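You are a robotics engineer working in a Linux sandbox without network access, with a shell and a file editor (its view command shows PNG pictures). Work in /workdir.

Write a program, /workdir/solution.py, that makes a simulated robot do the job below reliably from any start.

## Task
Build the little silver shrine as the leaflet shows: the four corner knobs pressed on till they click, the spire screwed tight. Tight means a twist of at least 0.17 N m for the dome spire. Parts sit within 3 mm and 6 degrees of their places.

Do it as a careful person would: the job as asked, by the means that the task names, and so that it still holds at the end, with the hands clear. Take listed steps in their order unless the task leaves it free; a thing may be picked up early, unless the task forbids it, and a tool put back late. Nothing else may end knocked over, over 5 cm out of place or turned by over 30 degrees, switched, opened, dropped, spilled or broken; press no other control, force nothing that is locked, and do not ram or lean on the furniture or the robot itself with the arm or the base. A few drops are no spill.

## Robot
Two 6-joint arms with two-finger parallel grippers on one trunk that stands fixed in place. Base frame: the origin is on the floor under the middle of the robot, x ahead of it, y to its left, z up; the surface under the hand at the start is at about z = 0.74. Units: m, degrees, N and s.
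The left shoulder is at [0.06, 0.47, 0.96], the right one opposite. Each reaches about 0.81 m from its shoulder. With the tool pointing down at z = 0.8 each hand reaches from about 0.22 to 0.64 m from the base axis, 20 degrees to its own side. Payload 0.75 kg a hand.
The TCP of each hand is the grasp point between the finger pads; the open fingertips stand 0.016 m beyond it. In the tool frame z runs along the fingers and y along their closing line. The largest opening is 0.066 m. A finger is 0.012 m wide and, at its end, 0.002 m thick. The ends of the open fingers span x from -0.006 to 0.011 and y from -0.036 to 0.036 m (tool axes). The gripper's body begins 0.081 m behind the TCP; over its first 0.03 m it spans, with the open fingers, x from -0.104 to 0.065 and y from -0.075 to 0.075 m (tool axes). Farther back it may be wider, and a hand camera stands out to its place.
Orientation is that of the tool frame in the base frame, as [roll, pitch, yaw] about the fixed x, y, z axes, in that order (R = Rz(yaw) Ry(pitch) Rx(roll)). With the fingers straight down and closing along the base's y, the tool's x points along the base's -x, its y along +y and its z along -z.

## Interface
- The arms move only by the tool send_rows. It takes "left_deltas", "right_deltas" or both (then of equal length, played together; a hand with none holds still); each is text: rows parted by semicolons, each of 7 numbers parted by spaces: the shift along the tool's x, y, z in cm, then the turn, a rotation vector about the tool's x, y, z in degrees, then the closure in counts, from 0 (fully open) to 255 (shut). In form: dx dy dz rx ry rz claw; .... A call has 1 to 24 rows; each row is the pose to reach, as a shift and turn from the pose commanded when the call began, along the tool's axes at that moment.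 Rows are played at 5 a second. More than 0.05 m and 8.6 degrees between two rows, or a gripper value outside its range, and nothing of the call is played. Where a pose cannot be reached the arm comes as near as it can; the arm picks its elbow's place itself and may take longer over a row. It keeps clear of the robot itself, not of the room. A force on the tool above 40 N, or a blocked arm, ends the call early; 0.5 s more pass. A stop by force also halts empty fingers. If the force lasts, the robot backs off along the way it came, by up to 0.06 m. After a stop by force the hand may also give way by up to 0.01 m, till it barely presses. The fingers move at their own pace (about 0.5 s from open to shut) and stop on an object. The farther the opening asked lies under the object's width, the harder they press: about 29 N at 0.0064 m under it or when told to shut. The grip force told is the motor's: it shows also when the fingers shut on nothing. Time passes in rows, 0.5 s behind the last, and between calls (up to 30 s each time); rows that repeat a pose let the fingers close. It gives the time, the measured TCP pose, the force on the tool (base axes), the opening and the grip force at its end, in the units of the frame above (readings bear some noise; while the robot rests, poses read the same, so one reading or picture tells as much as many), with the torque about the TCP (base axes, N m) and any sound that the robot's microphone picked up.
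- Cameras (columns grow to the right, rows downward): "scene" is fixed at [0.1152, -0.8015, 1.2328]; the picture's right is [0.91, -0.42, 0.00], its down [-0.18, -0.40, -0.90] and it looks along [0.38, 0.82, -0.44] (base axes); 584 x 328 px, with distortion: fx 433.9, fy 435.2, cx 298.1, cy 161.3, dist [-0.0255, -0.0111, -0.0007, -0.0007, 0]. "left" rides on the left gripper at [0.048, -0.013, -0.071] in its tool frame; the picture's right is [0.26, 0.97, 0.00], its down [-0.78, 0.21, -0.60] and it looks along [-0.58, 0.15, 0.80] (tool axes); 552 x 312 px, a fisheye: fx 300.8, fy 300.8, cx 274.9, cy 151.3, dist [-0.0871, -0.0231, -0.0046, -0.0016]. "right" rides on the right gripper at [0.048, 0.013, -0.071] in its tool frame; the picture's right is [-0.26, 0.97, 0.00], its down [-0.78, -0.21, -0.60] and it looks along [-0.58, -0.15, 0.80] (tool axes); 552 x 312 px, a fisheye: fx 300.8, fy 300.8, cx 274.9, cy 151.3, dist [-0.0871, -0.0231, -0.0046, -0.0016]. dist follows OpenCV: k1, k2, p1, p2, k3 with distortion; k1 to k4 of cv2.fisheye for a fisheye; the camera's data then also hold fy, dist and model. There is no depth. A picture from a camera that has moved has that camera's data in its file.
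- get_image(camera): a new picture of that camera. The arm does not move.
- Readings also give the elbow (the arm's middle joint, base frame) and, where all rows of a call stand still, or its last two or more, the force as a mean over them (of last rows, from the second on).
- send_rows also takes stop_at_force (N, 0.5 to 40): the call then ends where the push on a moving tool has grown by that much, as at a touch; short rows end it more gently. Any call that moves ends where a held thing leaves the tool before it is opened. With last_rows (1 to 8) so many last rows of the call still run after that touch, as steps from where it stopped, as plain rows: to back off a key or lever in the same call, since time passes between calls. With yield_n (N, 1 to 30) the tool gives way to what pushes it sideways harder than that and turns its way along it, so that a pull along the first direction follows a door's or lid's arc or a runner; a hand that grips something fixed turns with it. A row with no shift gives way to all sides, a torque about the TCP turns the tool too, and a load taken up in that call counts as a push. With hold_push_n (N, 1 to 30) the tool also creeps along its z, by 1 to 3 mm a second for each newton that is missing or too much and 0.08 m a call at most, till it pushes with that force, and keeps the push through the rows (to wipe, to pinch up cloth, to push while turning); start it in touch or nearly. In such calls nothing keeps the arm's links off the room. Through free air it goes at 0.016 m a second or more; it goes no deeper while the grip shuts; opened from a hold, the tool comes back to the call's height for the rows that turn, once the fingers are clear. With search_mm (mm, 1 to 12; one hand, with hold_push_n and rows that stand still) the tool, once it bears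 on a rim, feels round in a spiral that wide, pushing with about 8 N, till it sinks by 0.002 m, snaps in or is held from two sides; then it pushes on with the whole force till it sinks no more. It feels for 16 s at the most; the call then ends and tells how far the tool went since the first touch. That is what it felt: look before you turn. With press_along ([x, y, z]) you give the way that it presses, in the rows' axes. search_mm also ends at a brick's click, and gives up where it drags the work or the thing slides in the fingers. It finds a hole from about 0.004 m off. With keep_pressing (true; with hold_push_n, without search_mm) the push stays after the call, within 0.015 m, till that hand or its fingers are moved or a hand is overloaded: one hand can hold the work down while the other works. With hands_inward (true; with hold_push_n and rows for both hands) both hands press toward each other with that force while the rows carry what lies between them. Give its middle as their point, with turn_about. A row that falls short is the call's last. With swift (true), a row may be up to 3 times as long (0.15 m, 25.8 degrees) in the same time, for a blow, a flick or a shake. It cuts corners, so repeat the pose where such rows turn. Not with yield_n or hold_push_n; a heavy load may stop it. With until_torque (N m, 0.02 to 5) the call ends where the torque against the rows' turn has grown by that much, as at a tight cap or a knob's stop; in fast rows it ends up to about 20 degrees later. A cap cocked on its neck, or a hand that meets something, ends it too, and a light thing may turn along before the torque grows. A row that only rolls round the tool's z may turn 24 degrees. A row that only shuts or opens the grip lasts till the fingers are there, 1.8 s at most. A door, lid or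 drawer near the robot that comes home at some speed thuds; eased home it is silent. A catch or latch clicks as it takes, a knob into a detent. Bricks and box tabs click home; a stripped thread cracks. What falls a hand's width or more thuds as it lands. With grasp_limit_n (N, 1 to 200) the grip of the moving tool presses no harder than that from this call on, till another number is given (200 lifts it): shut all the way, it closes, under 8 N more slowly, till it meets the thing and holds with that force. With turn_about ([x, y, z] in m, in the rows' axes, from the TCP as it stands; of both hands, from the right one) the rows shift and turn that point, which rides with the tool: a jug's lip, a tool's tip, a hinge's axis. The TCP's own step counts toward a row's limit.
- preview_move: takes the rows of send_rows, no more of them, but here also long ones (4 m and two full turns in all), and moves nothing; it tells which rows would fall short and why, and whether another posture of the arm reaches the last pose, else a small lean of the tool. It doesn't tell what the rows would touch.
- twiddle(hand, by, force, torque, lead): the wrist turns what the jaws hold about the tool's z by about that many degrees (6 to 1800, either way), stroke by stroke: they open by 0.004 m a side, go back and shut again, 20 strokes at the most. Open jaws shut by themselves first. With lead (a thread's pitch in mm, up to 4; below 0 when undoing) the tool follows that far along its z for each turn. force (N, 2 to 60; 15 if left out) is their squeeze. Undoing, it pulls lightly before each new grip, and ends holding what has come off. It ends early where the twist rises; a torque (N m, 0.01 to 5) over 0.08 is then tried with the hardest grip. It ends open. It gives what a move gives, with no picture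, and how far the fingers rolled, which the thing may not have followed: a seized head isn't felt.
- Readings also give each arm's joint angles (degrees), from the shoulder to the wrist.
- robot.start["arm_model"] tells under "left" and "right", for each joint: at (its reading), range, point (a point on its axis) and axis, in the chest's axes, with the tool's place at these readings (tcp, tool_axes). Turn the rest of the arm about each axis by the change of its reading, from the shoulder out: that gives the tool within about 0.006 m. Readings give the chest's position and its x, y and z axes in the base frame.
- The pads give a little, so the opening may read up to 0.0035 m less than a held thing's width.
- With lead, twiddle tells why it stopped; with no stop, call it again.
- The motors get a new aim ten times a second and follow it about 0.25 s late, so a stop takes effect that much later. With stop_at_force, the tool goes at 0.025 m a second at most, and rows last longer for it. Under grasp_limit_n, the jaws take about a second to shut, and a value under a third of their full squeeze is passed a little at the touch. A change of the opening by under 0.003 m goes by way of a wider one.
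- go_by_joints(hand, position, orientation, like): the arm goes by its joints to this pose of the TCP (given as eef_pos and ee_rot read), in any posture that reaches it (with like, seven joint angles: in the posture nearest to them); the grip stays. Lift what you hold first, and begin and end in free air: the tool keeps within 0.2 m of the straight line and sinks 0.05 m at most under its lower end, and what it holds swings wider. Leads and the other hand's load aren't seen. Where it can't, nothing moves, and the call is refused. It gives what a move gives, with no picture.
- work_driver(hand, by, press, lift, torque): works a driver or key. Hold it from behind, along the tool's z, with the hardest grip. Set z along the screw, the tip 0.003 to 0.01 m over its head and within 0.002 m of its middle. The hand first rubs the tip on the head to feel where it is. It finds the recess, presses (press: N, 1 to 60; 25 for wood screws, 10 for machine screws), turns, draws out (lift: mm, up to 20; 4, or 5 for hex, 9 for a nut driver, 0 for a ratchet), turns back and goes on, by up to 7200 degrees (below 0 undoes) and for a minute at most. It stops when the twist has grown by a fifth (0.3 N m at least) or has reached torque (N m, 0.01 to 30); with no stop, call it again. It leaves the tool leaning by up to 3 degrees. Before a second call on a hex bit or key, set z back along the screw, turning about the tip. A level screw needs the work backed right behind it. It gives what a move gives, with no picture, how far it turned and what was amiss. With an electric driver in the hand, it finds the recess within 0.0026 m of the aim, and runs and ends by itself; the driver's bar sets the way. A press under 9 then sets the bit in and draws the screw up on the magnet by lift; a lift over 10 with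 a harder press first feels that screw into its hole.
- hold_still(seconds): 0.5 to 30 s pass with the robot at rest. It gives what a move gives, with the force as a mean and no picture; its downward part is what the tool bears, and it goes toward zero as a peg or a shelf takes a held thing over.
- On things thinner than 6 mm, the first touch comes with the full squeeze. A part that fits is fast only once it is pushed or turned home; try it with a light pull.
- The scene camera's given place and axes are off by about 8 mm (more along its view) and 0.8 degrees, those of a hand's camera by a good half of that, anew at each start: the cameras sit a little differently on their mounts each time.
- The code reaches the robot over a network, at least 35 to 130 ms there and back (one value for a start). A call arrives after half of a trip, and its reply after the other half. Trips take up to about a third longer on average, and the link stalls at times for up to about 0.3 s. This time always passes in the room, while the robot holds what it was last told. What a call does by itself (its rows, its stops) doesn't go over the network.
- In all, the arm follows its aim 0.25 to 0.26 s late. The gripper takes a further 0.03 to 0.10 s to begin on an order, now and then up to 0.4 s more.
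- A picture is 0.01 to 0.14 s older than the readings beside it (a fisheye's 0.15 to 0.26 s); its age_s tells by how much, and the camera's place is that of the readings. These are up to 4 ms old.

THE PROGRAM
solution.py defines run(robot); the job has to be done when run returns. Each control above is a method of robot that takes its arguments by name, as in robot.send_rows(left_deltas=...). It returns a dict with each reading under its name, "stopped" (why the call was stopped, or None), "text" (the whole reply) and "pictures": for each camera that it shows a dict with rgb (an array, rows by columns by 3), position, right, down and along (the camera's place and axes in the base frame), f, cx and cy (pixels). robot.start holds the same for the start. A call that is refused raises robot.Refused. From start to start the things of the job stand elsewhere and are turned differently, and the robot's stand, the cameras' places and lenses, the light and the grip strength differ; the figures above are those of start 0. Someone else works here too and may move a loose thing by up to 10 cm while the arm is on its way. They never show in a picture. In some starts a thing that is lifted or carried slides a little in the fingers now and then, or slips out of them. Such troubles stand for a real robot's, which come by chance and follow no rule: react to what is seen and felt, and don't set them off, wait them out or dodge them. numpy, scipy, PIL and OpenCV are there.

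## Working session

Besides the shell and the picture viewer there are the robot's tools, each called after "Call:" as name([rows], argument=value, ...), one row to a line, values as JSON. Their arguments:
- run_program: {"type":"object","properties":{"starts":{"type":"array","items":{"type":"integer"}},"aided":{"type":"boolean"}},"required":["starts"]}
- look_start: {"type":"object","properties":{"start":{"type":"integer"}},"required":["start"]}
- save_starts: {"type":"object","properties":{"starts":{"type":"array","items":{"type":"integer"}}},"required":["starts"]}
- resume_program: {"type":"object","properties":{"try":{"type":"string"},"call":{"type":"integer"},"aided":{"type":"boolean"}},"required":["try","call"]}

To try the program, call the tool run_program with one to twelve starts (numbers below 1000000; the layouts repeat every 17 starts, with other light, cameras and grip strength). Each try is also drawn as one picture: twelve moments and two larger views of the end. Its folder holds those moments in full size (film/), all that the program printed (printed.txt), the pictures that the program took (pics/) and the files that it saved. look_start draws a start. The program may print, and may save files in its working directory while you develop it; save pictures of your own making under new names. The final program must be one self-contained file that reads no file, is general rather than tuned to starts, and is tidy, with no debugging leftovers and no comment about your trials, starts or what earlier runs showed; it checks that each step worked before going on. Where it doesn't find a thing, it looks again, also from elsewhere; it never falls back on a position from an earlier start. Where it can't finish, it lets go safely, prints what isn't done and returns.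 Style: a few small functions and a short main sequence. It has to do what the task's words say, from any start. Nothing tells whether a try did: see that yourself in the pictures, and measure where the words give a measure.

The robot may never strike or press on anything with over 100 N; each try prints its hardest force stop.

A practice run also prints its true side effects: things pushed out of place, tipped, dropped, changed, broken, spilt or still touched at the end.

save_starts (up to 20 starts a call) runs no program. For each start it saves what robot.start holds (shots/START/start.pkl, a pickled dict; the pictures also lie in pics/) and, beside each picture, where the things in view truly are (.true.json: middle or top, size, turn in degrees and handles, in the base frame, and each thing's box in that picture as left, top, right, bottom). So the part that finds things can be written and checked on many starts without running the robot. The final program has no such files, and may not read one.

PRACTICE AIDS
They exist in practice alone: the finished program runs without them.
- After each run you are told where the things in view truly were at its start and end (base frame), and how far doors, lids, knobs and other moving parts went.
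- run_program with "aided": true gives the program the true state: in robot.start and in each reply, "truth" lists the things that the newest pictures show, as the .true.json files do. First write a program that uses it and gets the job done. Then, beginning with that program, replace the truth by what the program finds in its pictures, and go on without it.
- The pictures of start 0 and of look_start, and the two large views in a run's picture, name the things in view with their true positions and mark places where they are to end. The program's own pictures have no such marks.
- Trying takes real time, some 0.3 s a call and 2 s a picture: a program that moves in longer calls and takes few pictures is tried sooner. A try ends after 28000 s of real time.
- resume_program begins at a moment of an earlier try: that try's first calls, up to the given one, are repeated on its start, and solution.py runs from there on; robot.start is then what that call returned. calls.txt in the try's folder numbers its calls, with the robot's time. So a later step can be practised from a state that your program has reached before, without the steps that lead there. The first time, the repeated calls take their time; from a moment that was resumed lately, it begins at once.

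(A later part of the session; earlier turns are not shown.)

```bash
cd /workdir; cat runs/009_start9/dev.txt | cut -c1-230 | head -260
```

```text
[] method 0 16
[29] right mount 0.97 [-3.61 -1.3   5.57  0.66  3.79 -2.85]
[29] 9 0.54 0.76 [-15.61  11.89 -11.45   2.18   1.51   0.44]
[29] 13 0.58 1.0 [-17.72   5.2    1.33   1.77   2.75   1.09]
[29] 25 0.67 0.83 [-14.12  -5.22 -12.28  -1.31   2.31   1.13]
[29] 27 0.59 0.73 [-15.07  -2.73 -14.52   0.02   3.3    1.51]
[29] 29 0.56 0.9 [ -3.64 -16.05 -16.04  -2.6    1.79  -0.23]
[52] left mount 1.0 [ 7.87 -0.49 -8.52  1.27  0.55 -3.93]
[52] 35 0.6 0.72 [ -0.39 -17.33   4.45  -3.68   1.48   2.49]
[52] 43 0.65 0.89 [-11.87 -10.4  -15.11  -2.52   1.72   2.44]
[52] 45 0.64 0.85 [-12.63  -9.56 -13.97  -2.97   2.31   2.11]
[52] 49 0.57 0.97 [-10.23  -6.01 -12.18  -3.34   3.55   2.54]
[52] 52 0.53 1.0 [ 20.14 -10.91  10.37  -2.15   3.05   4.16]
[54] [0.48 0.71 0.94 0.68 0.76 0.45]
[54] [ 0.93  0.39 -0.51 -1.8  -1.58  1.76] [-0.18  0.43  2.4 ]
[54] [-0.23  0.51 -0.48  3.49  1.38  1.67] [ 0.17 -0.43  2.67]
[54] plinth [ 441.72  -95.83  752.     -0.     -0.   -169.  ] [ 446.48  -92.25  751.82    0.09   -0.17 -168.27]
[54] == lotus seat cost 8.1 lean 31 width 42 t 52.4
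[56]   seen 0.64 0.70 [-1.18 -1.27  2.51  0.09  0.06 -0.24] ([0.378, 0.123, 0.762], 80.0, 0, [0.752, 0.772])
[61]   ease [-2.48 -2.95 -3.1 ] [-0.4   0.33 -2.78] [-1.56 -0.63 -2.91]
[62]   shut 40.8 [ -5.8 -10.5   2.9] [-0.47 -0.82 -2.81 -0.13  0.4   0.17]
[65]   held 0.47 0.72 [ 1.06  0.08 -3.15 -0.13 -0.24  0.03] pt [0.85 0.05 5.08] open 40.8
[67]   held 0.54 0.72 [ 0.29 -0.03 -0.14  0.01  0.29 -0.  ] pt [1.08 0.03 4.97] open 40.8
[67]   shrine 0.56 0.32 [-0.5  -2.13  0.91 -0.62 -0.38  0.67] ([0.44, -0.087, 0.771], -169.0, 0, [0.752, 0.79])
[68]   above [-0.95  0.56 16.25]
[69]   trimmed [-0.1   0.08 15.45] [ 0.11 -0.23 -0.24]
[71]   shrine 0.41 0.27 [ 0.2  -0.33 -0.43 -0.08 -0.42 -0.14] ([0.44, -0.087, 0.771], -169.0, 0, [0.752, 0.79])
[71]   trimmed [-0.24  0.16 15.58] [ 0.2   0.29 -0.1 ] [ 0.5 -0.5  2.3]
[72]   down [-0.52  0.36  2.21] [-1.1 -0.4  5.5] depth 9.0
[73]   home [-0.01  0.44  1.71] [-7.9 -7.2 14.6]
[74]   truth ([0.442, -0.092, 0.786], 26.0, 1, [0.776, 0.796])
[75]   pressed [-0.11  0.39  1.81] [-3.5 -4.5  8.1] []
[76]   resync [-0.22  0.4   1.7 ] [-3.9 -5.8  2.4]
[80]   end truth ([0.442, -0.092, 0.786], 25.0, 0, [0.776, 0.796]) wanted [0.4448, -0.0899, 0.788]
[80] == arched panel cost 0.2 lean 0 width 4 t 136.7
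[82]   seen 0.52 0.83 [ 1.34 -2.27 -0.17 -0.01  0.27 -0.67] ([0.515, -0.29, 0.796], -90.0, 0, [0.753, 0.84])
[88]   ease [ 1.3  -1.6   3.85] [0.51 0.16 1.17] [ 0.51 -0.84 -0.76]
[89]   shut 2.6 [10.7  3.3  1.4] [-0.01 -0.91 -0.76 -0.19 -0.12  0.18]
[92]   held 0.73 0.44 [-1.5   1.97 -0.19 -1.43 -0.76 -0.36] pt [0.93 0.52 9.07] open 2.8
[94]   held 0.38 0.44 [ 0.02 -0.04 -0.06  0.04  0.15  0.01] pt [0.8  0.52 9.  ] open 2.8
[94]   shrine 0.70 0.36 [ 0.49  1.77 -1.63  0.55  0.06  0.05] ([0.44, -0.087, 0.771], -169.0, 0, [0.752, 0.79])
[95]   above [-1.89  0.29 16.64]
[98]   trimmed [ 1.18  1.31 14.34] [-0.09 -0.48  0.24]
[100]   shrine 0.62 0.26 [-0.11 -0.43  0.43  0.17 -0.03  0.18] ([0.44, -0.087, 0.771], -169.0, 0, [0.752, 0.79])
[103]   trimmed [-0.83  0.16 13.15] [-0.59  0.09 -0.04] [-0.7  0.   1.3]
[104]   down [ 2.32  1.46 12.26] [ 1.6  2.1 17.3] depth 12.0
[105]    #105 send_rows stopped in row 2 (right hand): it sank and bears again, or is held from two sides; the commanded pose is now the measured one ['the right tool went since the first touch: [-0.0011, 0.0024, -0.0128]']
[105]   search [ 0.54  3.84 -0.82] [ 0.6 -0.2  6.1] ['the right tool went since the first touch: [-0.0011, 0.0024, -0.0128]']
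[106]   resync [ 0.44  3.63 -0.61] [-2.8 -4.1 -0.4]
[107]   truth ([0.45, -0.133, 0.821], -169.0, 3, [0.777, 0.864])
[108]   pressed [ 0.92  4.52 -0.79] [-4.3 -3.5  6.9] []
[109]   resync [ 0.85  3.97 -0.7 ] [-4.7 -3.4  1.1]
[113]   end truth ([0.45, -0.135, 0.82], -169.0, 0, [0.777, 0.864]) wanted [0.454, -0.1335, 0.8209]
[113] == side railing cost 3.2 lean 0 width 4 t 183.2
[115]   seen 0.72 1.00 [ 3.23  0.54 -0.04 -0.03 -0.99  0.93] ([0.53, -0.385, 0.775], -90.0, 0, [0.753, 0.798])
[118]   ease [ 0.14 -0.54  3.21] [ 0.14 -0.54  3.21] [ 2.13  0.58 -0.77]
[119]   shut 2.6 [-7.6 -3.2 10. ] [ 0.29  0.77 -1.12 -0.17  0.28 -0.16]
[122]   held 0.75 0.40 [ 0.62 -0.21 -0.89 -0.49 -0.08  0.43] pt [ 3.7  -0.44 11.8 ] open 2.5
[124]   held 0.31 0.40 [ 0.1  -0.09 -0.06 -0.03 -0.01  0.  ] pt [ 3.81 -0.54 11.75] open 2.5
[124]   shrine 0.72 0.33 [-0.79  0.44  0.55  0.1  -0.46 -0.2 ] ([0.441, -0.087, 0.771], -169.0, 0, [0.752, 0.79])
[125]   above [ 0.65 -0.31 21.53]
[127]   trimmed [ 0.27 -0.13 21.87] [-0.21 -0.24  0.35]
[129]   shrine 0.69 0.31 [ 0.38 -0.31  0.7  -0.08  0.12  0.14] ([0.441, -0.087, 0.771], -169.0, 0, [0.752, 0.79])
[129]   trimmed [-0.14  0.02 21.39] [-0.13 -0.36  0.2 ] [ 6.1  6.4 -0.4]
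[130]   down [-0.27  0.    0.97] [1.6 1.7 2.7] depth 12.0
[131]   truth ([0.491, -0.086, 0.802], -78.0, 2, [0.779, 0.825])
[132]   pressed [ 0.02  0.62 -1.51] [-0.2 -1.2  5.3] []
[133]   resync [-0.15  0.5  -1.32] [2.4 2.  0.1]
[137]   end truth ([0.491, -0.086, 0.799], -78.0, 0, [0.777, 0.822]) wanted [0.4956, -0.0828, 0.8022]
[137] TROUBLE side railing Trouble('no plan')
[140] == pillar cost 0.0 lean 0 width 16 t 218.2
[142]   seen 0.88 1.00 [ 2.2  -1.35  0.27  0.18  0.19  0.1 ] ([0.325, -0.29, 0.81], -90.0, 0, [0.753, 0.867])
[147]   ease [0.66 0.2  5.17] [ 0.13 -0.2   3.25] [0.84 0.15 1.75]
[148]   shut 13.7 [-1.3  0.1  8.7] [ 0.71  0.04  1.46  0.1  -0.19 -0.04]
[151]   held 0.67 0.49 [ 0.16 -0.13 -1.7  -0.1   0.24  0.02] pt [ 3.15 -0.26 10.05] open 13.7
[153]   held 0.46 0.49 [ 0.15  0.04  0.26 -0.04  0.11  0.01] pt [ 3.15 -0.28 10.31] open 13.7
[153]   shrine 0.62 0.31 [ 0.7  -0.19 -0.78  0.2   0.48  0.18] ([0.441, -0.087, 0.771], -169.0, 0, [0.752, 0.79])
[154]   above [-1.07  0.39 13.94]
[157]   trimmed [1.03 1.22 9.44] [ 0.19 -0.04 -0.1 ]
[159]   shrine 0.56 0.30 [ 0.33 -0.21 -0.23 -0.15  0.04  0.41] ([0.441, -0.087, 0.771], -169.0, 0, [0.752, 0.79])
[161]   trimmed [-0.12  0.11  8.82] [ 0.11  0.14 -0.13] [-5.1 -4.3  0.2]
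[162]   down [-0.35 -0.11 -1.1 ] [2.2 1.7 1.6] depth 10.0
[163]   truth ([0.495, -0.123, 0.835], -78.0, 1, [0.777, 0.892])
[164]   pressed [ 1.57  1.33 -2.08] [2.8 2.2 6.7] []
[165]   resync [ 1.36  1.22 -0.78] [-11.5  -8.9  -3.3]
[169]   end truth ([0.496, -0.123, 0.834], -77.0, 0, [0.777, 0.891]) wanted [0.5001, -0.1199, 0.8371]
[169] == pillar cost 0.0 lean 0 width 16 t 255.6
[171]   seen 0.86 1.00 [ 2.75 -1.57  0.22  0.2   0.26 -0.24] ([0.395, -0.35, 0.81], -90.0, 0, [0.753, 0.867])
[177]   ease [-1.53 -0.73  2.9 ] [-0.96 -0.91 -0.17] [1.02 0.13 0.32]
[178]   shut 13.2 [-6.7 -2.2  0. ] [ 1.18  0.52  0.65  0.06 -0.37 -0.26]
[181]   held 0.67 0.47 [ 0.5   0.08 -1.17 -0.2   0.24  0.01] pt [ 3.7  -0.19  9.14] open 13.2
[183]   held 0.49 0.47 [ 0.21 -0.08  0.29 -0.01  0.19 -0.02] pt [ 3.66 -0.3   9.43] open 13.2
[183]   shrine 0.60 0.47 [ 0.23  0.66  1.32 -0.96  0.25 -0.39] ([0.441, -0.087, 0.771], -169.0, 0, [0.752, 0.79])
[184]   above [-1.6  -2.01 14.39]
[187]   trimmed [-0.56 -1.33 12.59] [-0.3   0.23  0.2 ]
[189]   shrine 0.55 0.47 [ 0.13 -0.16  0.1  -0.09 -0.01 -0.09] ([0.441, -0.087, 0.771], -169.0, 0, [0.752, 0.79])
[192]   trimmed [-0.63 -0.77 11.52] [-0.2   0.24  0.29] [-0.7 -2.1  2.1]
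[193]   down [-0.11 -0.2   0.78] [1.2 1.4 3.4] depth 10.0
[194]   truth ([0.403, -0.14, 0.838], -63.0, 1, [0.781, 0.895])
[195]   pressed [ 1.17  1.16 -3.12] [0.8 0.5 6. ] []
[196]   resync [ 0.97  1.05 -3.12] [-3.4 -3.7 -2.1]
[200]   end truth ([0.404, -0.141, 0.834], -63.0, 0, [0.777, 0.891]) wanted [0.4086, -0.1375, 0.8385]
[200] == pillar cost 1.8 lean 16 width 16 t 295.4
[202]   seen 0.86 0.82 [ 2.82 -1.4   0.98  0.01  0.02  0.29] ([0.395, -0.29, 0.81], -90.0, 0, [0.753, 0.867])
[207]   ease [-0.66 -1.35  2.35] [-0.05 -0.26  1.08] [2.96 1.32 1.81]
[208]   shut 13.3 [-3.6 -1.7  2.3] [ 3.38  1.71  1.92  0.18 -0.49  0.2 ]
[211]   held 0.52 0.52 [ 0.86  0.47 -1.27 -0.53  0.78  0.17] pt [ 5.97 -0.27  9.85] open 13.3
[213]   held 0.59 0.52 [ 0.16 -0.51 -0.22  0.28 -0.05 -0.38] pt [ 6.19 -0.28  9.61] open 13.4
[213]   shrine 0.00 0.00 [ 0.  0.  0. -0. -0.  0.] ([0.441, -0.087, 0.771], -169.0, 0, [0.752, 0.79])
[214]   above [-0.84 -0.76 13.29]
[217]   trimmed [ 1.18 -0.63  8.88] [-0.26 -0.47 -0.02]
[219]   shrine 0.73 0.01 [-0.35 -0.46 -0.33 -0.01  0.02 -0.05] ([0.441, -0.087, 0.771], -169.0, 0, [0.752, 0.79])
[222]   trimmed [-1.76 -0.15  8.45] [-0.28  0.21 -0.03] [-4.9 -5.7  0.9]
[223]   down [-0.77 -0.15  0.06] [3.3 1.9 3.2] depth 10.0
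[224]   truth ([0.48, -0.049, 0.835], -63.0, 2, [0.778, 0.892])
[225]   pressed [ 0.79  1.56 -0.82] [1.9 0.9 7.1] []
[226]   resync [ 0.43  1.22 -0.62] [-7.7 -7.7 -3.3]
[230]   end truth ([0.481, -0.05, 0.834], -63.0, 0, [0.777, 0.891]) wanted [0.4852, -0.0464, 0.8371]
[230] == pillar cost 0.0 lean 0 width 16 t 334.6
[232]   seen 0.81 1.00 [ 2.76 -1.7   0.78  0.18  0.2  -0.09] ([0.325, -0.35, 0.81], -90.0, 0, [0.753, 0.867])
[235]   ease [-0.13 -0.33  4.27] [-0.13 -0.33  4.27] [-0.44 -0.12 -0.45]
[236]   shut 13.8 [ 0.2 -0.3  6.2] [-0.54 -0.36 -0.66  0.05  0.04 -0.2 ]
[239]   held 0.64 0.50 [-0.03 -0.06 -0.97 -0.15 -0.01  0.02] pt [ 2.04 -0.26  8.58] open 13.8
[241]   held 0.39 0.50 [ 0.1   0.13  0.24 -0.13  0.07  0.03] pt [ 2.04 -0.3   8.82] open 13.8
[241]   shrine 0.55 0.33 [-0.18  0.53  0.03  0.28  1.1   0.33] ([0.441, -0.087, 0.771], -169.0, 0, [0.752, 0.79])
[242]   above [ 0.76 -1.9  15.  ]
[245]   trimmed [ 0.08  0.62 12.05] [0.11 0.29 0.05]
[247]   shrine 0.59 0.30 [ 0.25  0.    0.05  0.13  0.14 -0.03] ([0.441, -0.087, 0.771], -169.0, 0, [0.752, 0.79])
[248]   trimmed [-0.42 -0.07 10.91] [-0.11  0.2   0.08] [0.8 1.3 3. ]
[249]   down [-0.53  0.35 -1.02] [1.6 1.7 2.5] depth 10.0
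[250]   truth ([0.39, -0.068, 0.836], -63.0, 1, [0.779, 0.893])
[251]   pressed [ 0.2   1.2  -2.81] [2.9 3.9 8.9] []
[252]   resync [-0.17  1.16 -2.41] [-6.6 -8.  -2.1]
[256]   end truth ([0.389, -0.069, 0.834], -62.0, 0, [0.777, 0.891]) wanted [0.3949, -0.0659, 0.8383]
[256] == relay roof left cost 0.1 lean 0 [410.06  78.88 752.     0.     0.     0.  ]
[260]   seen 0.73 0.63 [-2.67  3.21  1.19 -0.27 -0.02  0.74] ([0.475, 0.085, 0.787], -90.0, 0, [0.752, 0.821])
[266]   ease [-0.43  3.9   1.43] [ 0.92 -0.31 -0.95] [-0.34  1.28 -1.43]
[267]   shut 51.2 [-11.4   9.7   3.1] [-0.35  0.73 -1.45  0.17  0.02 -0.06]
[270]   held 0.69 0.53 [ 0.17  0.03 -0.37  0.24 -0.12 -0.01] pt [2.38 0.08 8.21] open 51.2
[273]   put [-0.39  1.06  2.03  0.08  0.16  0.26] [-0.4  0.4 20.4]
[277] == roof cost 4.2 lean 24 width 51 t 377.5
[279]   seen 0.74 0.67 [ 0.9  -3.72  2.91  0.12 -0.17 -0.15] ([0.408, 0.074, 0.787], 179.0, 0, [0.752, 0.821])
[283]   ease [-1.17 -3.38  0.7 ] [ 0.29 -0.52  0.61] [ 0.29 -0.52  0.31]
[284]   shut 51.0 [-5.6 -9.9  3.7] [ 0.21  0.12  0.67 -0.1   0.06  0.09]
[287]   held 0.67 0.59 [-0.14 -0.03 -0.02  0.08 -0.59  0.04] pt [ 2.34 -0.01 10.33] open 51.0
[289]   held 0.49 0.59 [0.09 0.12 0.05 0.06 0.06 0.04] pt [ 2.41  0.12 10.39] open 51.0
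[289]   shrine 0.00 0.00 [ 0.  0.  0. -0.  0.  0.] ([0.441, -0.087, 0.771], -169.0, 0, [0.752, 0.79])
[291]   held 0.53 0.59 [ 0.12 -0.06 -0.03 -0.06  0.08 -0.07] pt [ 2.52  0.06 10.37] open 51.0
[292]   above [-0.72  0.61 20.19]
[295]   trimmed [-0.38 -0.25 16.51] [-0.31  0.46  0.1 ]
[300]   trimmed [ 0.01  0.28 15.45] [-0.29  0.17  0.2 ] [ 0.6  0.4 -0.1]
[301]   down [-0.36 -0.89  2.78] [-0.2  0.1  0. ] depth 15.0
[302]   home [1.55 0.39 0.45] [2.9 1.7 8.5]
[303]   truth ([0.447, -0.093, 0.911], -168.0, 1, [0.876, 0.947])
[304]   pressed [1.34 0.48 0.45] [-2.9 -1.2  6.2] []
[305]   resync [1.13 0.45 0.44] [1.2 1.4 0.2]
[309]   end truth ([0.443, -0.095, 0.911], -169.0, 0, [0.876, 0.945]) wanted [0.4498, -0.0915, 0.9141]
[309] == corner knob cost 7.4 lean 8 width 16 t 451.2
[311]   seen 0.91 1.00 [ 2.61 -1.5   1.19  0.12 -0.06 -0.  ] ([0.446, -0.299, 0.765], 108.0, 0, [0.752, 0.779])
[316]   ease [-1.25 -0.79  3.7 ] [-0.24 -0.07  2.4 ] [-0.1  -0.28  0.36]
[317]   shut 14.0 [-3.6 -2.4  2.9] [ 0.45  0.01  0.48 -0.25  0.12 -0.1 ]
[320]   held 0.89 0.53 [-0.16 -0.16 -1.03 -0.74  0.16  0.1 ] pt [ 2.18 -0.28 12.86] open 14.0
[322]   held 0.95 0.52 [-0.23  0.    0.22 -0.14 -0.47  0.08] pt [ 2.02 -0.3  13.07] open 14.0
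[322]   shrine 0.64 0.50 [-1.69 -0.61 -1.38  0.92 -0.43  0.1 ] ([0.441, -0.087, 0.771], -169.0, 0, [0.752, 0.79])
[323]   above [ 0.33  0.25 14.83]
[323]   trimmed [ 0.33  0.25 14.83] [-0.18  0.17  0.34]
[325]   shrine 0.72 0.37 [-0.08 -0.1   0.19  0.09 -0.12 -0.12] ([0.441, -0.087, 0.771], -169.0, 0, [0.752, 0.79])
[325]   trimmed [ 0.38  0.37 14.66] [-0.26  0.29  0.47] [13.2  9.5  0.6]
[326]   down [0.58 0.36 1.47] [1.5 2.3 3.2] depth 10.5
[327]   truth ([0.497, -0.122, 0.896], 162.0, 1, [0.883, 0.91])
[328]    #328 send_rows None ['heard: snap']
[328]   pressed [ 6.01  4.02 -0.91] [ 6.7  4.1 25.2] ['heard: snap']
[329]   resync [ 5.51  3.59 -0.76] [-10.6  -8.8  -2.3]
[333]   end truth ([0.496, -0.123, 0.895], 162.0, 0, [0.881, 0.908]) wanted [0.5013, -0.119, 0.8959]
[333] == corner knob cost 6.9 lean 0 width 16 t 493.0
[335]   seen 0.87 1.00 [ 1.33 -1.61  1.07 -0.08  0.05  0.03] ([0.287, -0.202, 0.765], 100.0, 0, [0.752, 0.779])
[341]   ease [ 1.05 -0.79  4.27] [0.29 0.69 2.35] [2.26 1.91 0.82]
[342]   shut 14.5 [-3.3 -4.5  2.7] [ 2.43  2.47  1.13  0.19 -0.57 -0.16]
[345]   held 0.83 0.57 [ 0.   -0.14 -0.96 -0.65  0.76 -0.01] pt [ 4.96 -0.24 13.33] open 14.5
[347]   held 0.71 0.58 [-0.11 -0.06  0.02  0.01 -0.52  0.02] pt [ 4.93 -0.3  13.35] open 14.5
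[347]   shrine 0.60 0.48 [-0.54  1.26  0.06  0.18  0.03 -0.2 ] ([0.441, -0.087, 0.771], -169.0, 0, [0.752, 0.79])
[348]   above [ 1.83  0.87 18.12]
[350]   trimmed [-0.08 -0.35 15.44] [-0.04  0.59  0.03]
[352]   shrine 0.56 0.44 [ 0.04 -0.12 -0.23 -0.03 -0.16 -0.13] ([0.441, -0.087, 0.771], -169.0, 0, [0.752, 0.79])
[352]   trimmed [ 0.09 -0.22 15.25] [-0.01  0.75  0.16] [1.8 1.8 3.3]
[353]   down [-0.03 -0.28  0.51] [2.7 1.3 4.2] depth 10.5
[354]   truth ([0.403, -0.141, 0.896], 102.0, 1, [0.882, 0.909])
[355]    #355 send_rows None ['heard: snap']
[355]   pressed [ 3.13  2.47 -4.31] [ 2.3  2.  25.9] ['heard: snap']
[356]   resync [ 2.69  2.13 -4.22] [-4.8 -3.2 -1.6]
[357]    #357 send_rows None ['heard: pop']
[360]   end truth ([0.404, -0.14, 0.894], 102.0, 0, [0.881, 0.908]) wanted [0.4086, -0.1374, 0.896]
[360] == corner knob cost 10.0 lean 16 width 16 t 535.7
[362]   seen 0.86 1.00 [ 1.74 -1.18  1.47 -0.01 -0.27  0.02] ([0.31, -0.255, 0.765], -94.0, 0, [0.752, 0.779])
[366]   ease [-2.11 -0.62  2.63] [-0.12 -0.25  2.28] [ 1.71 -0.07  0.56]
[367]   shut 14.6 [ 0.  -1.   2.5] [ 1.37  0.4   0.34  0.19 -0.55  0.1 ]
[370]   held 0.97 0.55 [-0.41 -0.31 -1.25 -0.47  0.77  0.13] pt [ 1.75 -0.38 12.91] open 14.6
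[372]   held 0.90 0.56 [ 0.45  0.14 -0.35 -0.2   0.19  0.25] pt [ 2.18 -0.28 12.56] open 14.6
[372]   shrine 0.81 0.16 [-0.26 -1.45 -0.1  -0.   -0.04  0.01] ([0.441, -0.087, 0.771], -169.0, 0, [0.752, 0.79])
[373]   above [-1.2  -0.28 14.32]
[376]   trimmed [-0.95  0.04 10.4 ] [0.06 0.42 0.05]
[378]   shrine 0.72 0.22 [ 0.1  -0.19  0.29 -0.08 -0.19  0.01] ([0.441, -0.087, 0.771], -169.0, 0, [0.752, 0.79])
[381]   trimmed [-0.09 -0.23  9.45] [0.01 0.55 0.1 ] [-7.7 -6.8 -0.3]
[382]   down [ 0.21 -0.22  0.55] [3.9 4.  4.9] depth 10.5
[383]   truth ([0.481, -0.051, 0.896], -121.0, 1, [0.882, 0.909])
[384]    #384 send_rows None ['heard: snap']
[384]   pressed [ 5.09  6.37 -1.56] [ 7.1  6.1 24. ] ['heard: snap']
[385]   resync [ 4.62  6.24 -1.51] [-8.8 -7.8 -2.2]
[389]   end truth ([0.481, -0.05, 0.895], -119.0, 0, [0.881, 0.908]) wanted [0.4853, -0.0474, 0.8969]
[389] == corner knob cost 6.9 lean 0 width 16 t 578.9
[391]   seen 0.80 1.00 [ 2.79 -2.1   1.19  0.02  0.16  0.07] ([0.358, -0.325, 0.765], -87.0, 0, [0.752, 0.779])
[396]   ease [-0.01 -0.85  4.41] [ 0.28 -0.29  2.91] [2.89 0.64 0.9 ]
[397]   shut 14.2 [-3.7 -2.5  2.5] [ 3.5   1.18  0.84  0.03 -0.52 -0.16]
[400]   held 0.84 0.59 [ 0.46 -0.31 -0.72  0.29  1.   -0.  ] pt [ 5.73 -0.27 13.68] open 14.2
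[402]   held 0.68 0.59 [-0.2  -0.01 -0.01  0.08 -0.42  0.01] pt [ 5.59 -0.27 13.67] open 14.2
[402]   shrine 0.50 0.46 [ 0.66  0.59 -0.63 -0.24  0.22  0.55] ([0.441, -0.087, 0.771], -169.0, 0, [0.752, 0.79])
[403]   above [-0.8  -1.24 12.11]
[406]   trimmed [-0.57 -0.32  7.42] [0.08 0.4  0.05]
[408]   shrine 0.50 0.35 [ 0.55 -0.42 -0.03  0.09  0.02 -0.29] ([0.441, -0.087, 0.771], -169.0, 0, [0.752, 0.79])
[409]   trimmed [-0.46 -0.1   6.81] [0.05 0.16 0.04] [-0.2 -0.5  1.6]
[410]   down [-0.28  0.    1.9 ] [3.1 1.7 3.5] depth 10.5
[411]   truth ([0.389, -0.068, 0.897], -109.0, 0, [0.884, 0.911])
[412]    #412 send_rows None ['heard: snap']
[412]   pressed [ 2.25  2.91 -2.36] [ 0.3 -0.1 23.1] ['heard: snap']
[413]   resync [ 1.61  2.05 -1.97] [-8.1 -9.5 -3. ]
[417]   end truth ([0.389, -0.068, 0.895], -108.0, 0, [0.881, 0.908]) wanted [0.3944, -0.0666, 0.8962]
[417] == dome cost 5.6 lean 8 width 57 t 618.7
[420]   seen 0.57 0.87 [-2.31 -1.68  1.58  0.43  0.08  0.17] ([0.29, 0.01, 0.771], 41.0, 0, [0.752, 0.79])
[426]   ease [-1.07 -3.48 -1.86] [ 0.77 -0.72 -1.83] [1.8  0.1  1.87]
[427]   shut 54.0 [-2.  -3.6  3.9] [ 1.76  0.1   1.86 -0.01 -0.24  0.08]
[430]   held 0.55 0.81 [ 0.51  0.12 -1.   -0.06  0.03  0.04] pt [ 1.6   0.11 11.08] open 54.0
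[432]   held 0.58 0.81 [ 0.18 -0.05  0.01  0.03  0.31 -0.01] pt [ 1.73  0.07 11.1 ] open 54.0
[432]   shrine 0.89 0.22 [-0.07  0.55  0.64  0.2   0.   -0.11] ([0.441, -0.087, 0.771], -169.0, 0, [0.752, 0.79])
[433]   above [ 0.91 -0.6  57.65]
[434]   trimmed [ 0.39  0.12 56.95] [ 0.2  -0.01 -0.24]
[436]   shrine 0.85 0.22 [-0.04  0.3   0.    0.07  0.01  0.01] ([0.441, -0.087, 0.771], -169.0, 0, [0.752, 0.79])
[436]   trimmed [ 0.44 -0.25 57.05] [ 0.12 -0.02 -0.25] [7.8 7.8 0.1]
[437]   down [ 0.38  0.02 39.38] [1.9 1.7 2.9] depth 49.0
[438]   home [2.23 1.5  0.02] [ 5.1  5.4 16.8]
[439]   truth ([0.445, -0.094, 0.915], -63.0, 0, [0.896, 0.934])
[440]   pressed [1.41 0.63 0.  ] [-1.8 -1.3  9. ] []
[441]   resync [ 1.07  0.5  -0.02] [-4.8 -4.6 -1.2]
[445]   end truth ([0.444, -0.094, 0.915], -63.0, 0, [0.896, 0.934]) wanted [0.4481, -0.0924, 0.9175]
[445] == spire cost 7.9 lean 8 width 25 t 664.4
[448]   seen 0.70 1.00 [-1.94 -1.74  0.33  0.41 -0.14  0.16] ([0.274, -0.096, 0.777], -14.0, 0, [0.752, 0.802])
[453]   ease [-0.29 -0.56  3.72] [ 0.42 -0.07  1.36] [1.2  0.76 0.72]
[454]   shut 23.4 [ 0.2 -0.9  7.2] [ 1.47  0.95  0.5  -0.18 -0.05  0.33]
[457]   held 0.89 0.63 [-0.15 -0.41 -1.7   0.32  0.97 -0.01] pt [ 1.09 -0.36 12.69] open 23.4
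[460]   held 0.94 0.64 [ 0.07  0.05  0.26 -0.03 -0.31  0.02] pt [ 1.21 -0.32 12.95] open 23.4
[460]   shrine 0.94 0.20 [ 0.79  0.21 -0.02 -0.   -0.16 -0.26] ([0.441, -0.087, 0.771], -169.0, 0, [0.752, 0.79])
[461]   above [ 1.48  1.18 21.12]
[463]   trimmed [-0.16  0.16 19.75] [ 0.14  0.03 -0.18]
[465]   shrine 0.97 0.18 [-0.17 -0.17 -0.06  0.02 -0.02 -0.04] ([0.441, -0.087, 0.771], -169.0, 0, [0.752, 0.79])
[465]   trimmed [ 0.02  0.39 19.9 ] [ 0.2   0.11 -0.13] [7.6 6.8 1.2]
[466]   down [1.19 1.   3.24] [-7.2 -6.2  2.4] depth 11.0
[467]   home [2.49 2.49 3.3 ] [ 4.3  3.6 19. ]
[468]   truth ([0.445, -0.093, 0.963], -169.0, 0, [0.938, 0.988])
[469]    #469 twiddle it has come off its thread and is still held ['heard: pop, pop, pop', 'fingers rolled: 79.0', 'strokes: 2', 'stopped: it has come off its thread and is still held']
[469]   twiddle [ 3.96  2.22 -3.9 ] [-3.6 -4.   1.3] it has come off its thread and is still held ['heard: pop, pop, pop', 'fingers rolled: 79.0', 'strokes: 2', 'stopped: it has come off its thread and is still held']
[470]   truth ([0.444, -0.09, 0.963], 107.0, 1, [0.938, 0.989]) ([0.441, -0.087, 0.771], -169.0, 0, [0.752, 0.79])
```

```bash
cd /workdir; tail -5 runs/009_start9/dev.txt | cut -c1-260; for s in 5 7 8 10 11 13 16; do echo ---- $s; grep -n -E "method|TROUBLE|twiddle|#[0-9]|relay" runs/009_start$s/dev.txt | cut -c1-250; done
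```

```text
[469]    #469 twiddle it has come off its thread and is still held ['heard: pop, pop, pop', 'fingers rolled: 79.0', 'strokes: 2', 'stopped: it has come off its thread and is still held']
[469]   twiddle [ 3.96  2.22 -3.9 ] [-3.6 -4.   1.3] it has come off its thread and is still held ['heard: pop, pop, pop', 'fingers rolled: 79.0', 'strokes: 2', 'stopped: it has come off its thread and is still held']
[470]   truth ([0.444, -0.09, 0.963], 107.0, 1, [0.938, 0.989]) ([0.441, -0.087, 0.771], -169.0, 0, [0.752, 0.79])
[475]   end truth ([0.444, -0.094, 0.963], 104.0, 0, [0.938, 0.988]) wanted [0.4486, -0.0929, 0.9614]
[476] done t 716.6
---- 5
1:[] method 1 16
17:[59] TROUBLE lotus seat Trouble('not seen')
140:[265] == relay roof left cost 0.6 lean 0 [438.41  90.23 752.     0.     0.     0.  ]
177:[346]    #346 send_rows None ['heard: snap']
179:[347]    #347 go_by_joints None ['heard: pop']
181:[348]    #348 send_rows None ['heard: snap']
182:[349]    #349 send_rows None ['heard: pop']
197:[376]    #376 send_rows None ['heard: snap']
199:[377]    #377 go_by_joints None ['heard: pop']
204:[383] TROUBLE corner knob Trouble('not seen')
207:[388] TROUBLE corner knob Trouble('not seen')
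240:[447]    #447 twiddle None ['fingers rolled: 132.0', 'strokes: 5']
241:[447]   twiddle [4.38 2.03 7.62] [0.1 1.  0.3] None ['fingers rolled: 132.0', 'strokes: 5']
243:[449]    #449 twiddle the grip shut on nothing ['fingers rolled: 0.0', 'strokes: 0', 'stopped: the grip shut on nothing']
244:[449]   twiddle [4.54 1.43 6.32] [1.8 2.4 1.2] the grip shut on nothing ['fingers rolled: 0.0', 'strokes: 0', 'stopped: the grip shut on nothing']
---- 7
1:[] method 1 16
31:[79]    #79 send_rows stopped in row 3 (right hand): the force on the tool passed its limit at 44 N (the readings are from after the stop); the commanded pose is now the measured one []
69:[138]    #138 send_rows stopped in row 3 (right hand): the force on the tool passed its limit at 48 N (the readings are from after the stop); the commanded pose is now the measured one []
167:[294] == relay roof left cost 3.2 lean 16 [440.28 -36.04 752.     0.     0.     0.  ]
169:[298] TROUBLE roof Trouble('not seen')
182:[320]    #320 send_rows None ['heard: snap']
186:[323]    #323 go_by_joints None ['heard: pop']
202:[348]    #348 send_rows None ['heard: snap']
204:[349]    #349 go_by_joints None ['heard: pop']
224:[380] TROUBLE corner knob Trouble('no relay')
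257:[434]    #434 twiddle the grip shut on nothing ['fingers rolled: 170.0', 'strokes: 2', 'stopped: the grip shut on nothing']
258:[434]   twiddle [ 1.58  0.72 -4.69] [1.8 2.  0.2] the grip shut on nothing ['fingers rolled: 170.0', 'strokes: 2', 'stopped: the grip shut on nothing']
---- 8
1:[] method 1 16
83:[156]    #156 send_rows stopped in row 3 (right hand): the force on the tool passed its limit at 41 N (the readings are from after the stop); the commanded pose is now the measured one []
161:[288] == relay roof left cost 0.0 lean 0 [418.83  60.58 752.     0.     0.     0.  ]
172:[321]    #321 send_rows stopped in row 3 (right hand): the force on the tool passed its limit at 40 N (the readings are from after the stop); the commanded pose is now the measured one []
175:[323]    #323 send_rows stopped in row 4 (right hand): the force on the tool passed its limit at 40 N (the readings are from after the stop); the commanded pose is now the measured one []
207:[380] TROUBLE corner knob Trouble('not seen')
210:[385] TROUBLE corner knob Trouble('not seen')
213:[390] TROUBLE corner knob Trouble('not seen')
214:[393] == relay dome left cost 0.0 lean 0 [315.05  16.79 752.     0.     0.     0.  ]
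238:[440] == relay spire left cost 7.3 lean 24 [288.14   4.88 752.     0.     0.     0.  ]
258:[478]    #478 twiddle the grip shut on nothing ['heard: thud', 'fingers rolled: 120.0', 'strokes: 2', 'stopped: the grip shut on nothing']
259:[478]   twiddle [ 0.67  0.77 -8.55] [2.5 2.8 0.8] the grip shut on nothing ['heard: thud', 'fingers rolled: 120.0', 'strokes: 2', 'stopped: the grip shut on nothing']
---- 10
1:[] method 0 16
81:[157]    #157 send_rows stopped in row 2 (right hand): it sank and bears again, or is held from two sides; the commanded pose is now the measured one ['the right tool went since the first touch: [0.0005, -0.0043, -0.0129]']
152:[273] == relay roof left cost 0.0 lean 0 [450.37  87.15 752.     0.     0.     0.  ]
187:[342]    #342 send_rows None ['heard: snap']
191:[345]    #345 go_by_joints None ['heard: pop']
223:[395]    #395 send_rows None ['the right tool went since the first touch: [-0.0051, -0.0029, -0.0006]']
243:[426]    #426 send_rows None ['heard: snap']
248:[430]    #430 send_rows None ['heard: pop']
267:[460] == relay spire right cost 3.7 lean 16 [ 289.68 -433.54  752.      0.      0.      0.  ]
287:[502]    #502 twiddle None ['fingers rolled: 219.0', 'strokes: 5']
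288:[502]   twiddle [ 4.4   7.62 -0.53] [ 1.6  2.4 -0.4] None ['fingers rolled: 219.0', 'strokes: 5']
290:[504]    #504 twiddle None ['fingers rolled: 730.0', 'strokes: 5']
291:[504]   twiddle [ 3.22 -0.33  0.4 ] [2.4 2.4 0.4] None ['fingers rolled: 730.0', 'strokes: 5']
293:[506]    #506 twiddle the twist at the wrist rose to the torque asked for ['fingers rolled: 628.0', 'strokes: 6', 'stopped: the twist at the wrist rose to the torque asked for']
294:[506]   twiddle [-2.37  0.87  3.6 ] [-0.7  1.2 -0.1] the twist at the wrist rose to the torque asked for ['fingers rolled: 628.0', 'strokes: 6', 'stopped: the twist at the wrist rose to the torque asked for']
---- 11
1:[] method 1 16
81:[169]    #169 send_rows None ["right hand out of reach, approached as far as the arm can: row 3 (row 3: the arm would meet the robot's body; short by 0.006 m and 0.0 degrees)"]
84:[171]    #171 send_rows None ["right hand out of reach, approached as far as the arm can: row 1 (row 1: the arm would meet the robot's body; short by 0.01 m and 0.0 degrees)"]
86:[172]    #172 send_rows None ["right hand out of reach, approached as far as the arm can: row 1 (row 1: the arm would meet the robot's body; short by 0.01 m and 0.0 degrees)"]
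162:[303] TROUBLE pillar Refused('row 1 steps farther than a row can; nothing moved')
163:[307] == relay roof left cost 1.9 lean 16 [343.92  60.12 752.     0.     0.     0.  ]
200:[377]    #377 send_rows None ['heard: snap']
202:[378]    #378 go_by_joints None ['heard: pop']
220:[404]    #404 send_rows None ['heard: snap']
221:[405]    #405 send_rows None ['heard: pop']
236:[429]    #429 send_rows None ['heard: thud']
253:[454]    #454 send_rows None ['heard: snap']
255:[455]    #455 go_by_joints None ['heard: pop']
258:[459] TROUBLE dome Trouble('no relay')
273:[481]    #481 twiddle None ['fingers rolled: 562.0', 'strokes: 5']
274:[481]   twiddle [ 1.14 -1.35  0.62] [1.  1.8 0.4] None ['fingers rolled: 562.0', 'strokes: 5']
276:[483]    #483 twiddle None ['fingers rolled: 573.0', 'strokes: 8']
277:[483]   twiddle [0.26 2.29 2.82] [1.5 2.  1.4] None ['fingers rolled: 573.0', 'strokes: 8']
279:[485]    #485 twiddle the twist at the wrist rose to the torque asked for ['fingers rolled: 410.0', 'strokes: 5', 'stopped: the twist at the wrist rose to the torque asked for']
280:[485]   twiddle [-2.2  -3.08  4.35] [-2.  -2.8 -2.5] the twist at the wrist rose to the torque asked for ['fingers rolled: 410.0', 'strokes: 5', 'stopped: the twist at the wrist rose to the torque asked for']
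---- 13
1:[] method 0 16
18:[65]    #65 send_rows stopped in row 4 (right hand): the held thing left the tool; the commanded pose is now the measured one []
19:[65] TROUBLE lotus seat Trouble('dropped')
66:[141]    #141 send_rows stopped in row 2 (right hand): it sank and bears again, or is held from two sides; the commanded pose is now the measured one ['right hand out of reach, approached as far as the arm can: row 2 (row 2: joint 2 at its end (1 
138:[259] == relay roof left cost 0.3 lean 0 [485.16  93.09 752.     0.     0.     0.  ]
149:[292]    #292 send_rows stopped in row 4 (right hand): the force on the tool passed its limit at 40 N (the readings are from after the stop); the commanded pose is now the measured one []
152:[294]    #294 send_rows stopped in row 4 (right hand): the force on the tool passed its limit at 40 N (the readings are from after the stop); the commanded pose is now the measured one []
158:[307]    #307 send_rows None ['the right tool went since the first touch: [-0.0046, 0.0084, -0.0073]']
184:[349]    #349 send_rows None ["right hand out of reach, approached as far as the arm can: row 1 (row 1: the arm would meet the robot's body; short by 0.017 m and 0.0 degrees)"]
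186:[351]    #351 send_rows None ["right hand out of reach, approached as far as the arm can: row 1 (row 1: the arm would meet the robot's body; short by 0.017 m and 0.0 degrees)"]
187:[352]    #352 send_rows None ["right hand out of reach, approached as far as the arm can: row 1 (row 1: the arm would meet the robot's body; short by 0.011 m and 0.0 degrees)"]
188:[353]    #353 send_rows None ["right hand out of reach, approached as far as the arm can: row 2 (row 2: the arm would meet the robot's body; short by 0.025 m and 7.0 degrees)"]
189:[356]    #356 send_rows None ["right hand out of reach, approached as far as the arm can: row 2 (row 2: the arm would meet the robot's body; short by 0.004 m and 0.0 degrees)"]
192:[357] TROUBLE corner knob Trouble('missed')
194:[361]    #361 send_rows None ["right hand out of reach, approached as far as the arm can: row 2 (row 2: the arm would meet the robot's body; short by 0.019 m and 0.0 degrees)"]
196:[363]    #363 send_rows None ["right hand out of reach, approached as far as the arm can: row 1 (row 1: the arm would meet the robot's body; short by 0.017 m and 1.0 degrees)"]
197:[364]    #364 send_rows None ["right hand out of reach, approached as far as the arm can: row 1 (row 1: the arm would meet the robot's body; short by 0.011 m and 0.0 degrees)"]
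198:[365]    #365 send_rows None ["right hand out of reach, approached as far as the arm can: row 1 (row 1: the arm would meet the robot's body; short by 0.005 m and 1.0 degrees)"]
199:[368]    #368 send_rows None ["right hand out of reach, approached as far as the arm can: row 2 (row 2: the arm would meet the robot's body; short by 0.004 m and 0.0 degrees)"]
202:[369] TROUBLE corner knob Trouble('missed')
204:[373]    #373 send_rows None ["right hand out of reach, approached as far as the arm can: row 2 (row 2: the arm would meet the robot's body; short by 0.018 m and 1.0 degrees)"]
206:[375]    #375 send_rows None ["right hand out of reach, approached as far as the arm can: row 1 (row 1: the arm would meet the robot's body; short by 0.018 m and 1.0 degrees)"]
207:[376]    #376 send_rows None ["right hand out of reach, approached as far as the arm can: row 1 (row 1: the arm would meet the robot's body; short by 0.011 m and 0.0 degrees)"]
208:[377]    #377 send_rows None ["right hand out of reach, approached as far as the arm can: row 1 (row 1: the arm would meet the robot's body; short by 0.005 m and 1.0 degrees)"]
209:[380]    #380 send_rows None ["right hand out of reach, approached as far as the arm can: row 2 (row 2: the arm would meet the robot's body; short by 0.004 m and 0.0 degrees)"]
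212:[381] TROUBLE corner knob Trouble('missed')
213:[384] == relay dome left cost 8.5 lean 24 [291.37  19.3  752.     0.     0.     0.  ]
215:[389] TROUBLE dome Trouble('not seen')
216:[392] == relay spire left cost 0.0 lean 0 [309.47   7.39 752.     0.     0.     0.  ]
235:[432]    #432 twiddle the grip shut on nothing ['heard: thud', 'fingers rolled: 170.0', 'strokes: 2', 'stopped: the grip shut on nothing']
236:[432]   twiddle [-1.74  2.6  -2.44] [0.  0.9 0.4] the grip shut on nothing ['heard: thud', 'fingers rolled: 170.0', 'strokes: 2', 'stopped: the grip shut on nothing']
---- 16
1:[] method 1 16
156:[283] == relay roof left cost 4.5 lean 24 [528.29  36.39 752.     0.     0.     0.  ]
167:[313]    #313 send_rows stopped in row 4 (right hand): the force on the tool passed its limit at 40 N (the readings are from after the stop); the commanded pose is now the measured one []
170:[315]    #315 send_rows stopped in row 5 (right hand): the force on the tool passed its limit at 40 N (the readings are from after the stop); the commanded pose is now the measured one []
172:[317]    #317 send_rows stopped in row 7 (right hand): the force on the tool passed its limit at 40 N (the readings are from after the stop); the commanded pose is now the measured one []
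251:[448] TROUBLE dome Trouble('not seen')
252:[451] == relay spire left cost 9.3 lean 16 [322.6  40.7 752.    0.    0.    0. ]
271:[494]    #494 twiddle the grip shut on nothing ['heard: thud', 'fingers rolled: 210.0', 'strokes: 2', 'stopped: the grip shut on nothing']
272:[494]   twiddle [-4.37  4.97 -1.89] [1.3 1.4 1.7] the grip shut on nothing ['heard: thud', 'fingers rolled: 210.0', 'strokes: 2', 'stopped: the grip shut on nothing']
```

```bash
cd /workdir; ls runs/009_start9 | grep -v '^p0' ; cat runs/009_start9/printed.txt | tail -40 | cut -c1-250
```

```text
calls.txt
dev.txt
film
film.png
log.pkl
pics
printed.txt
solution.py
cpu 71.2 calls 476
```

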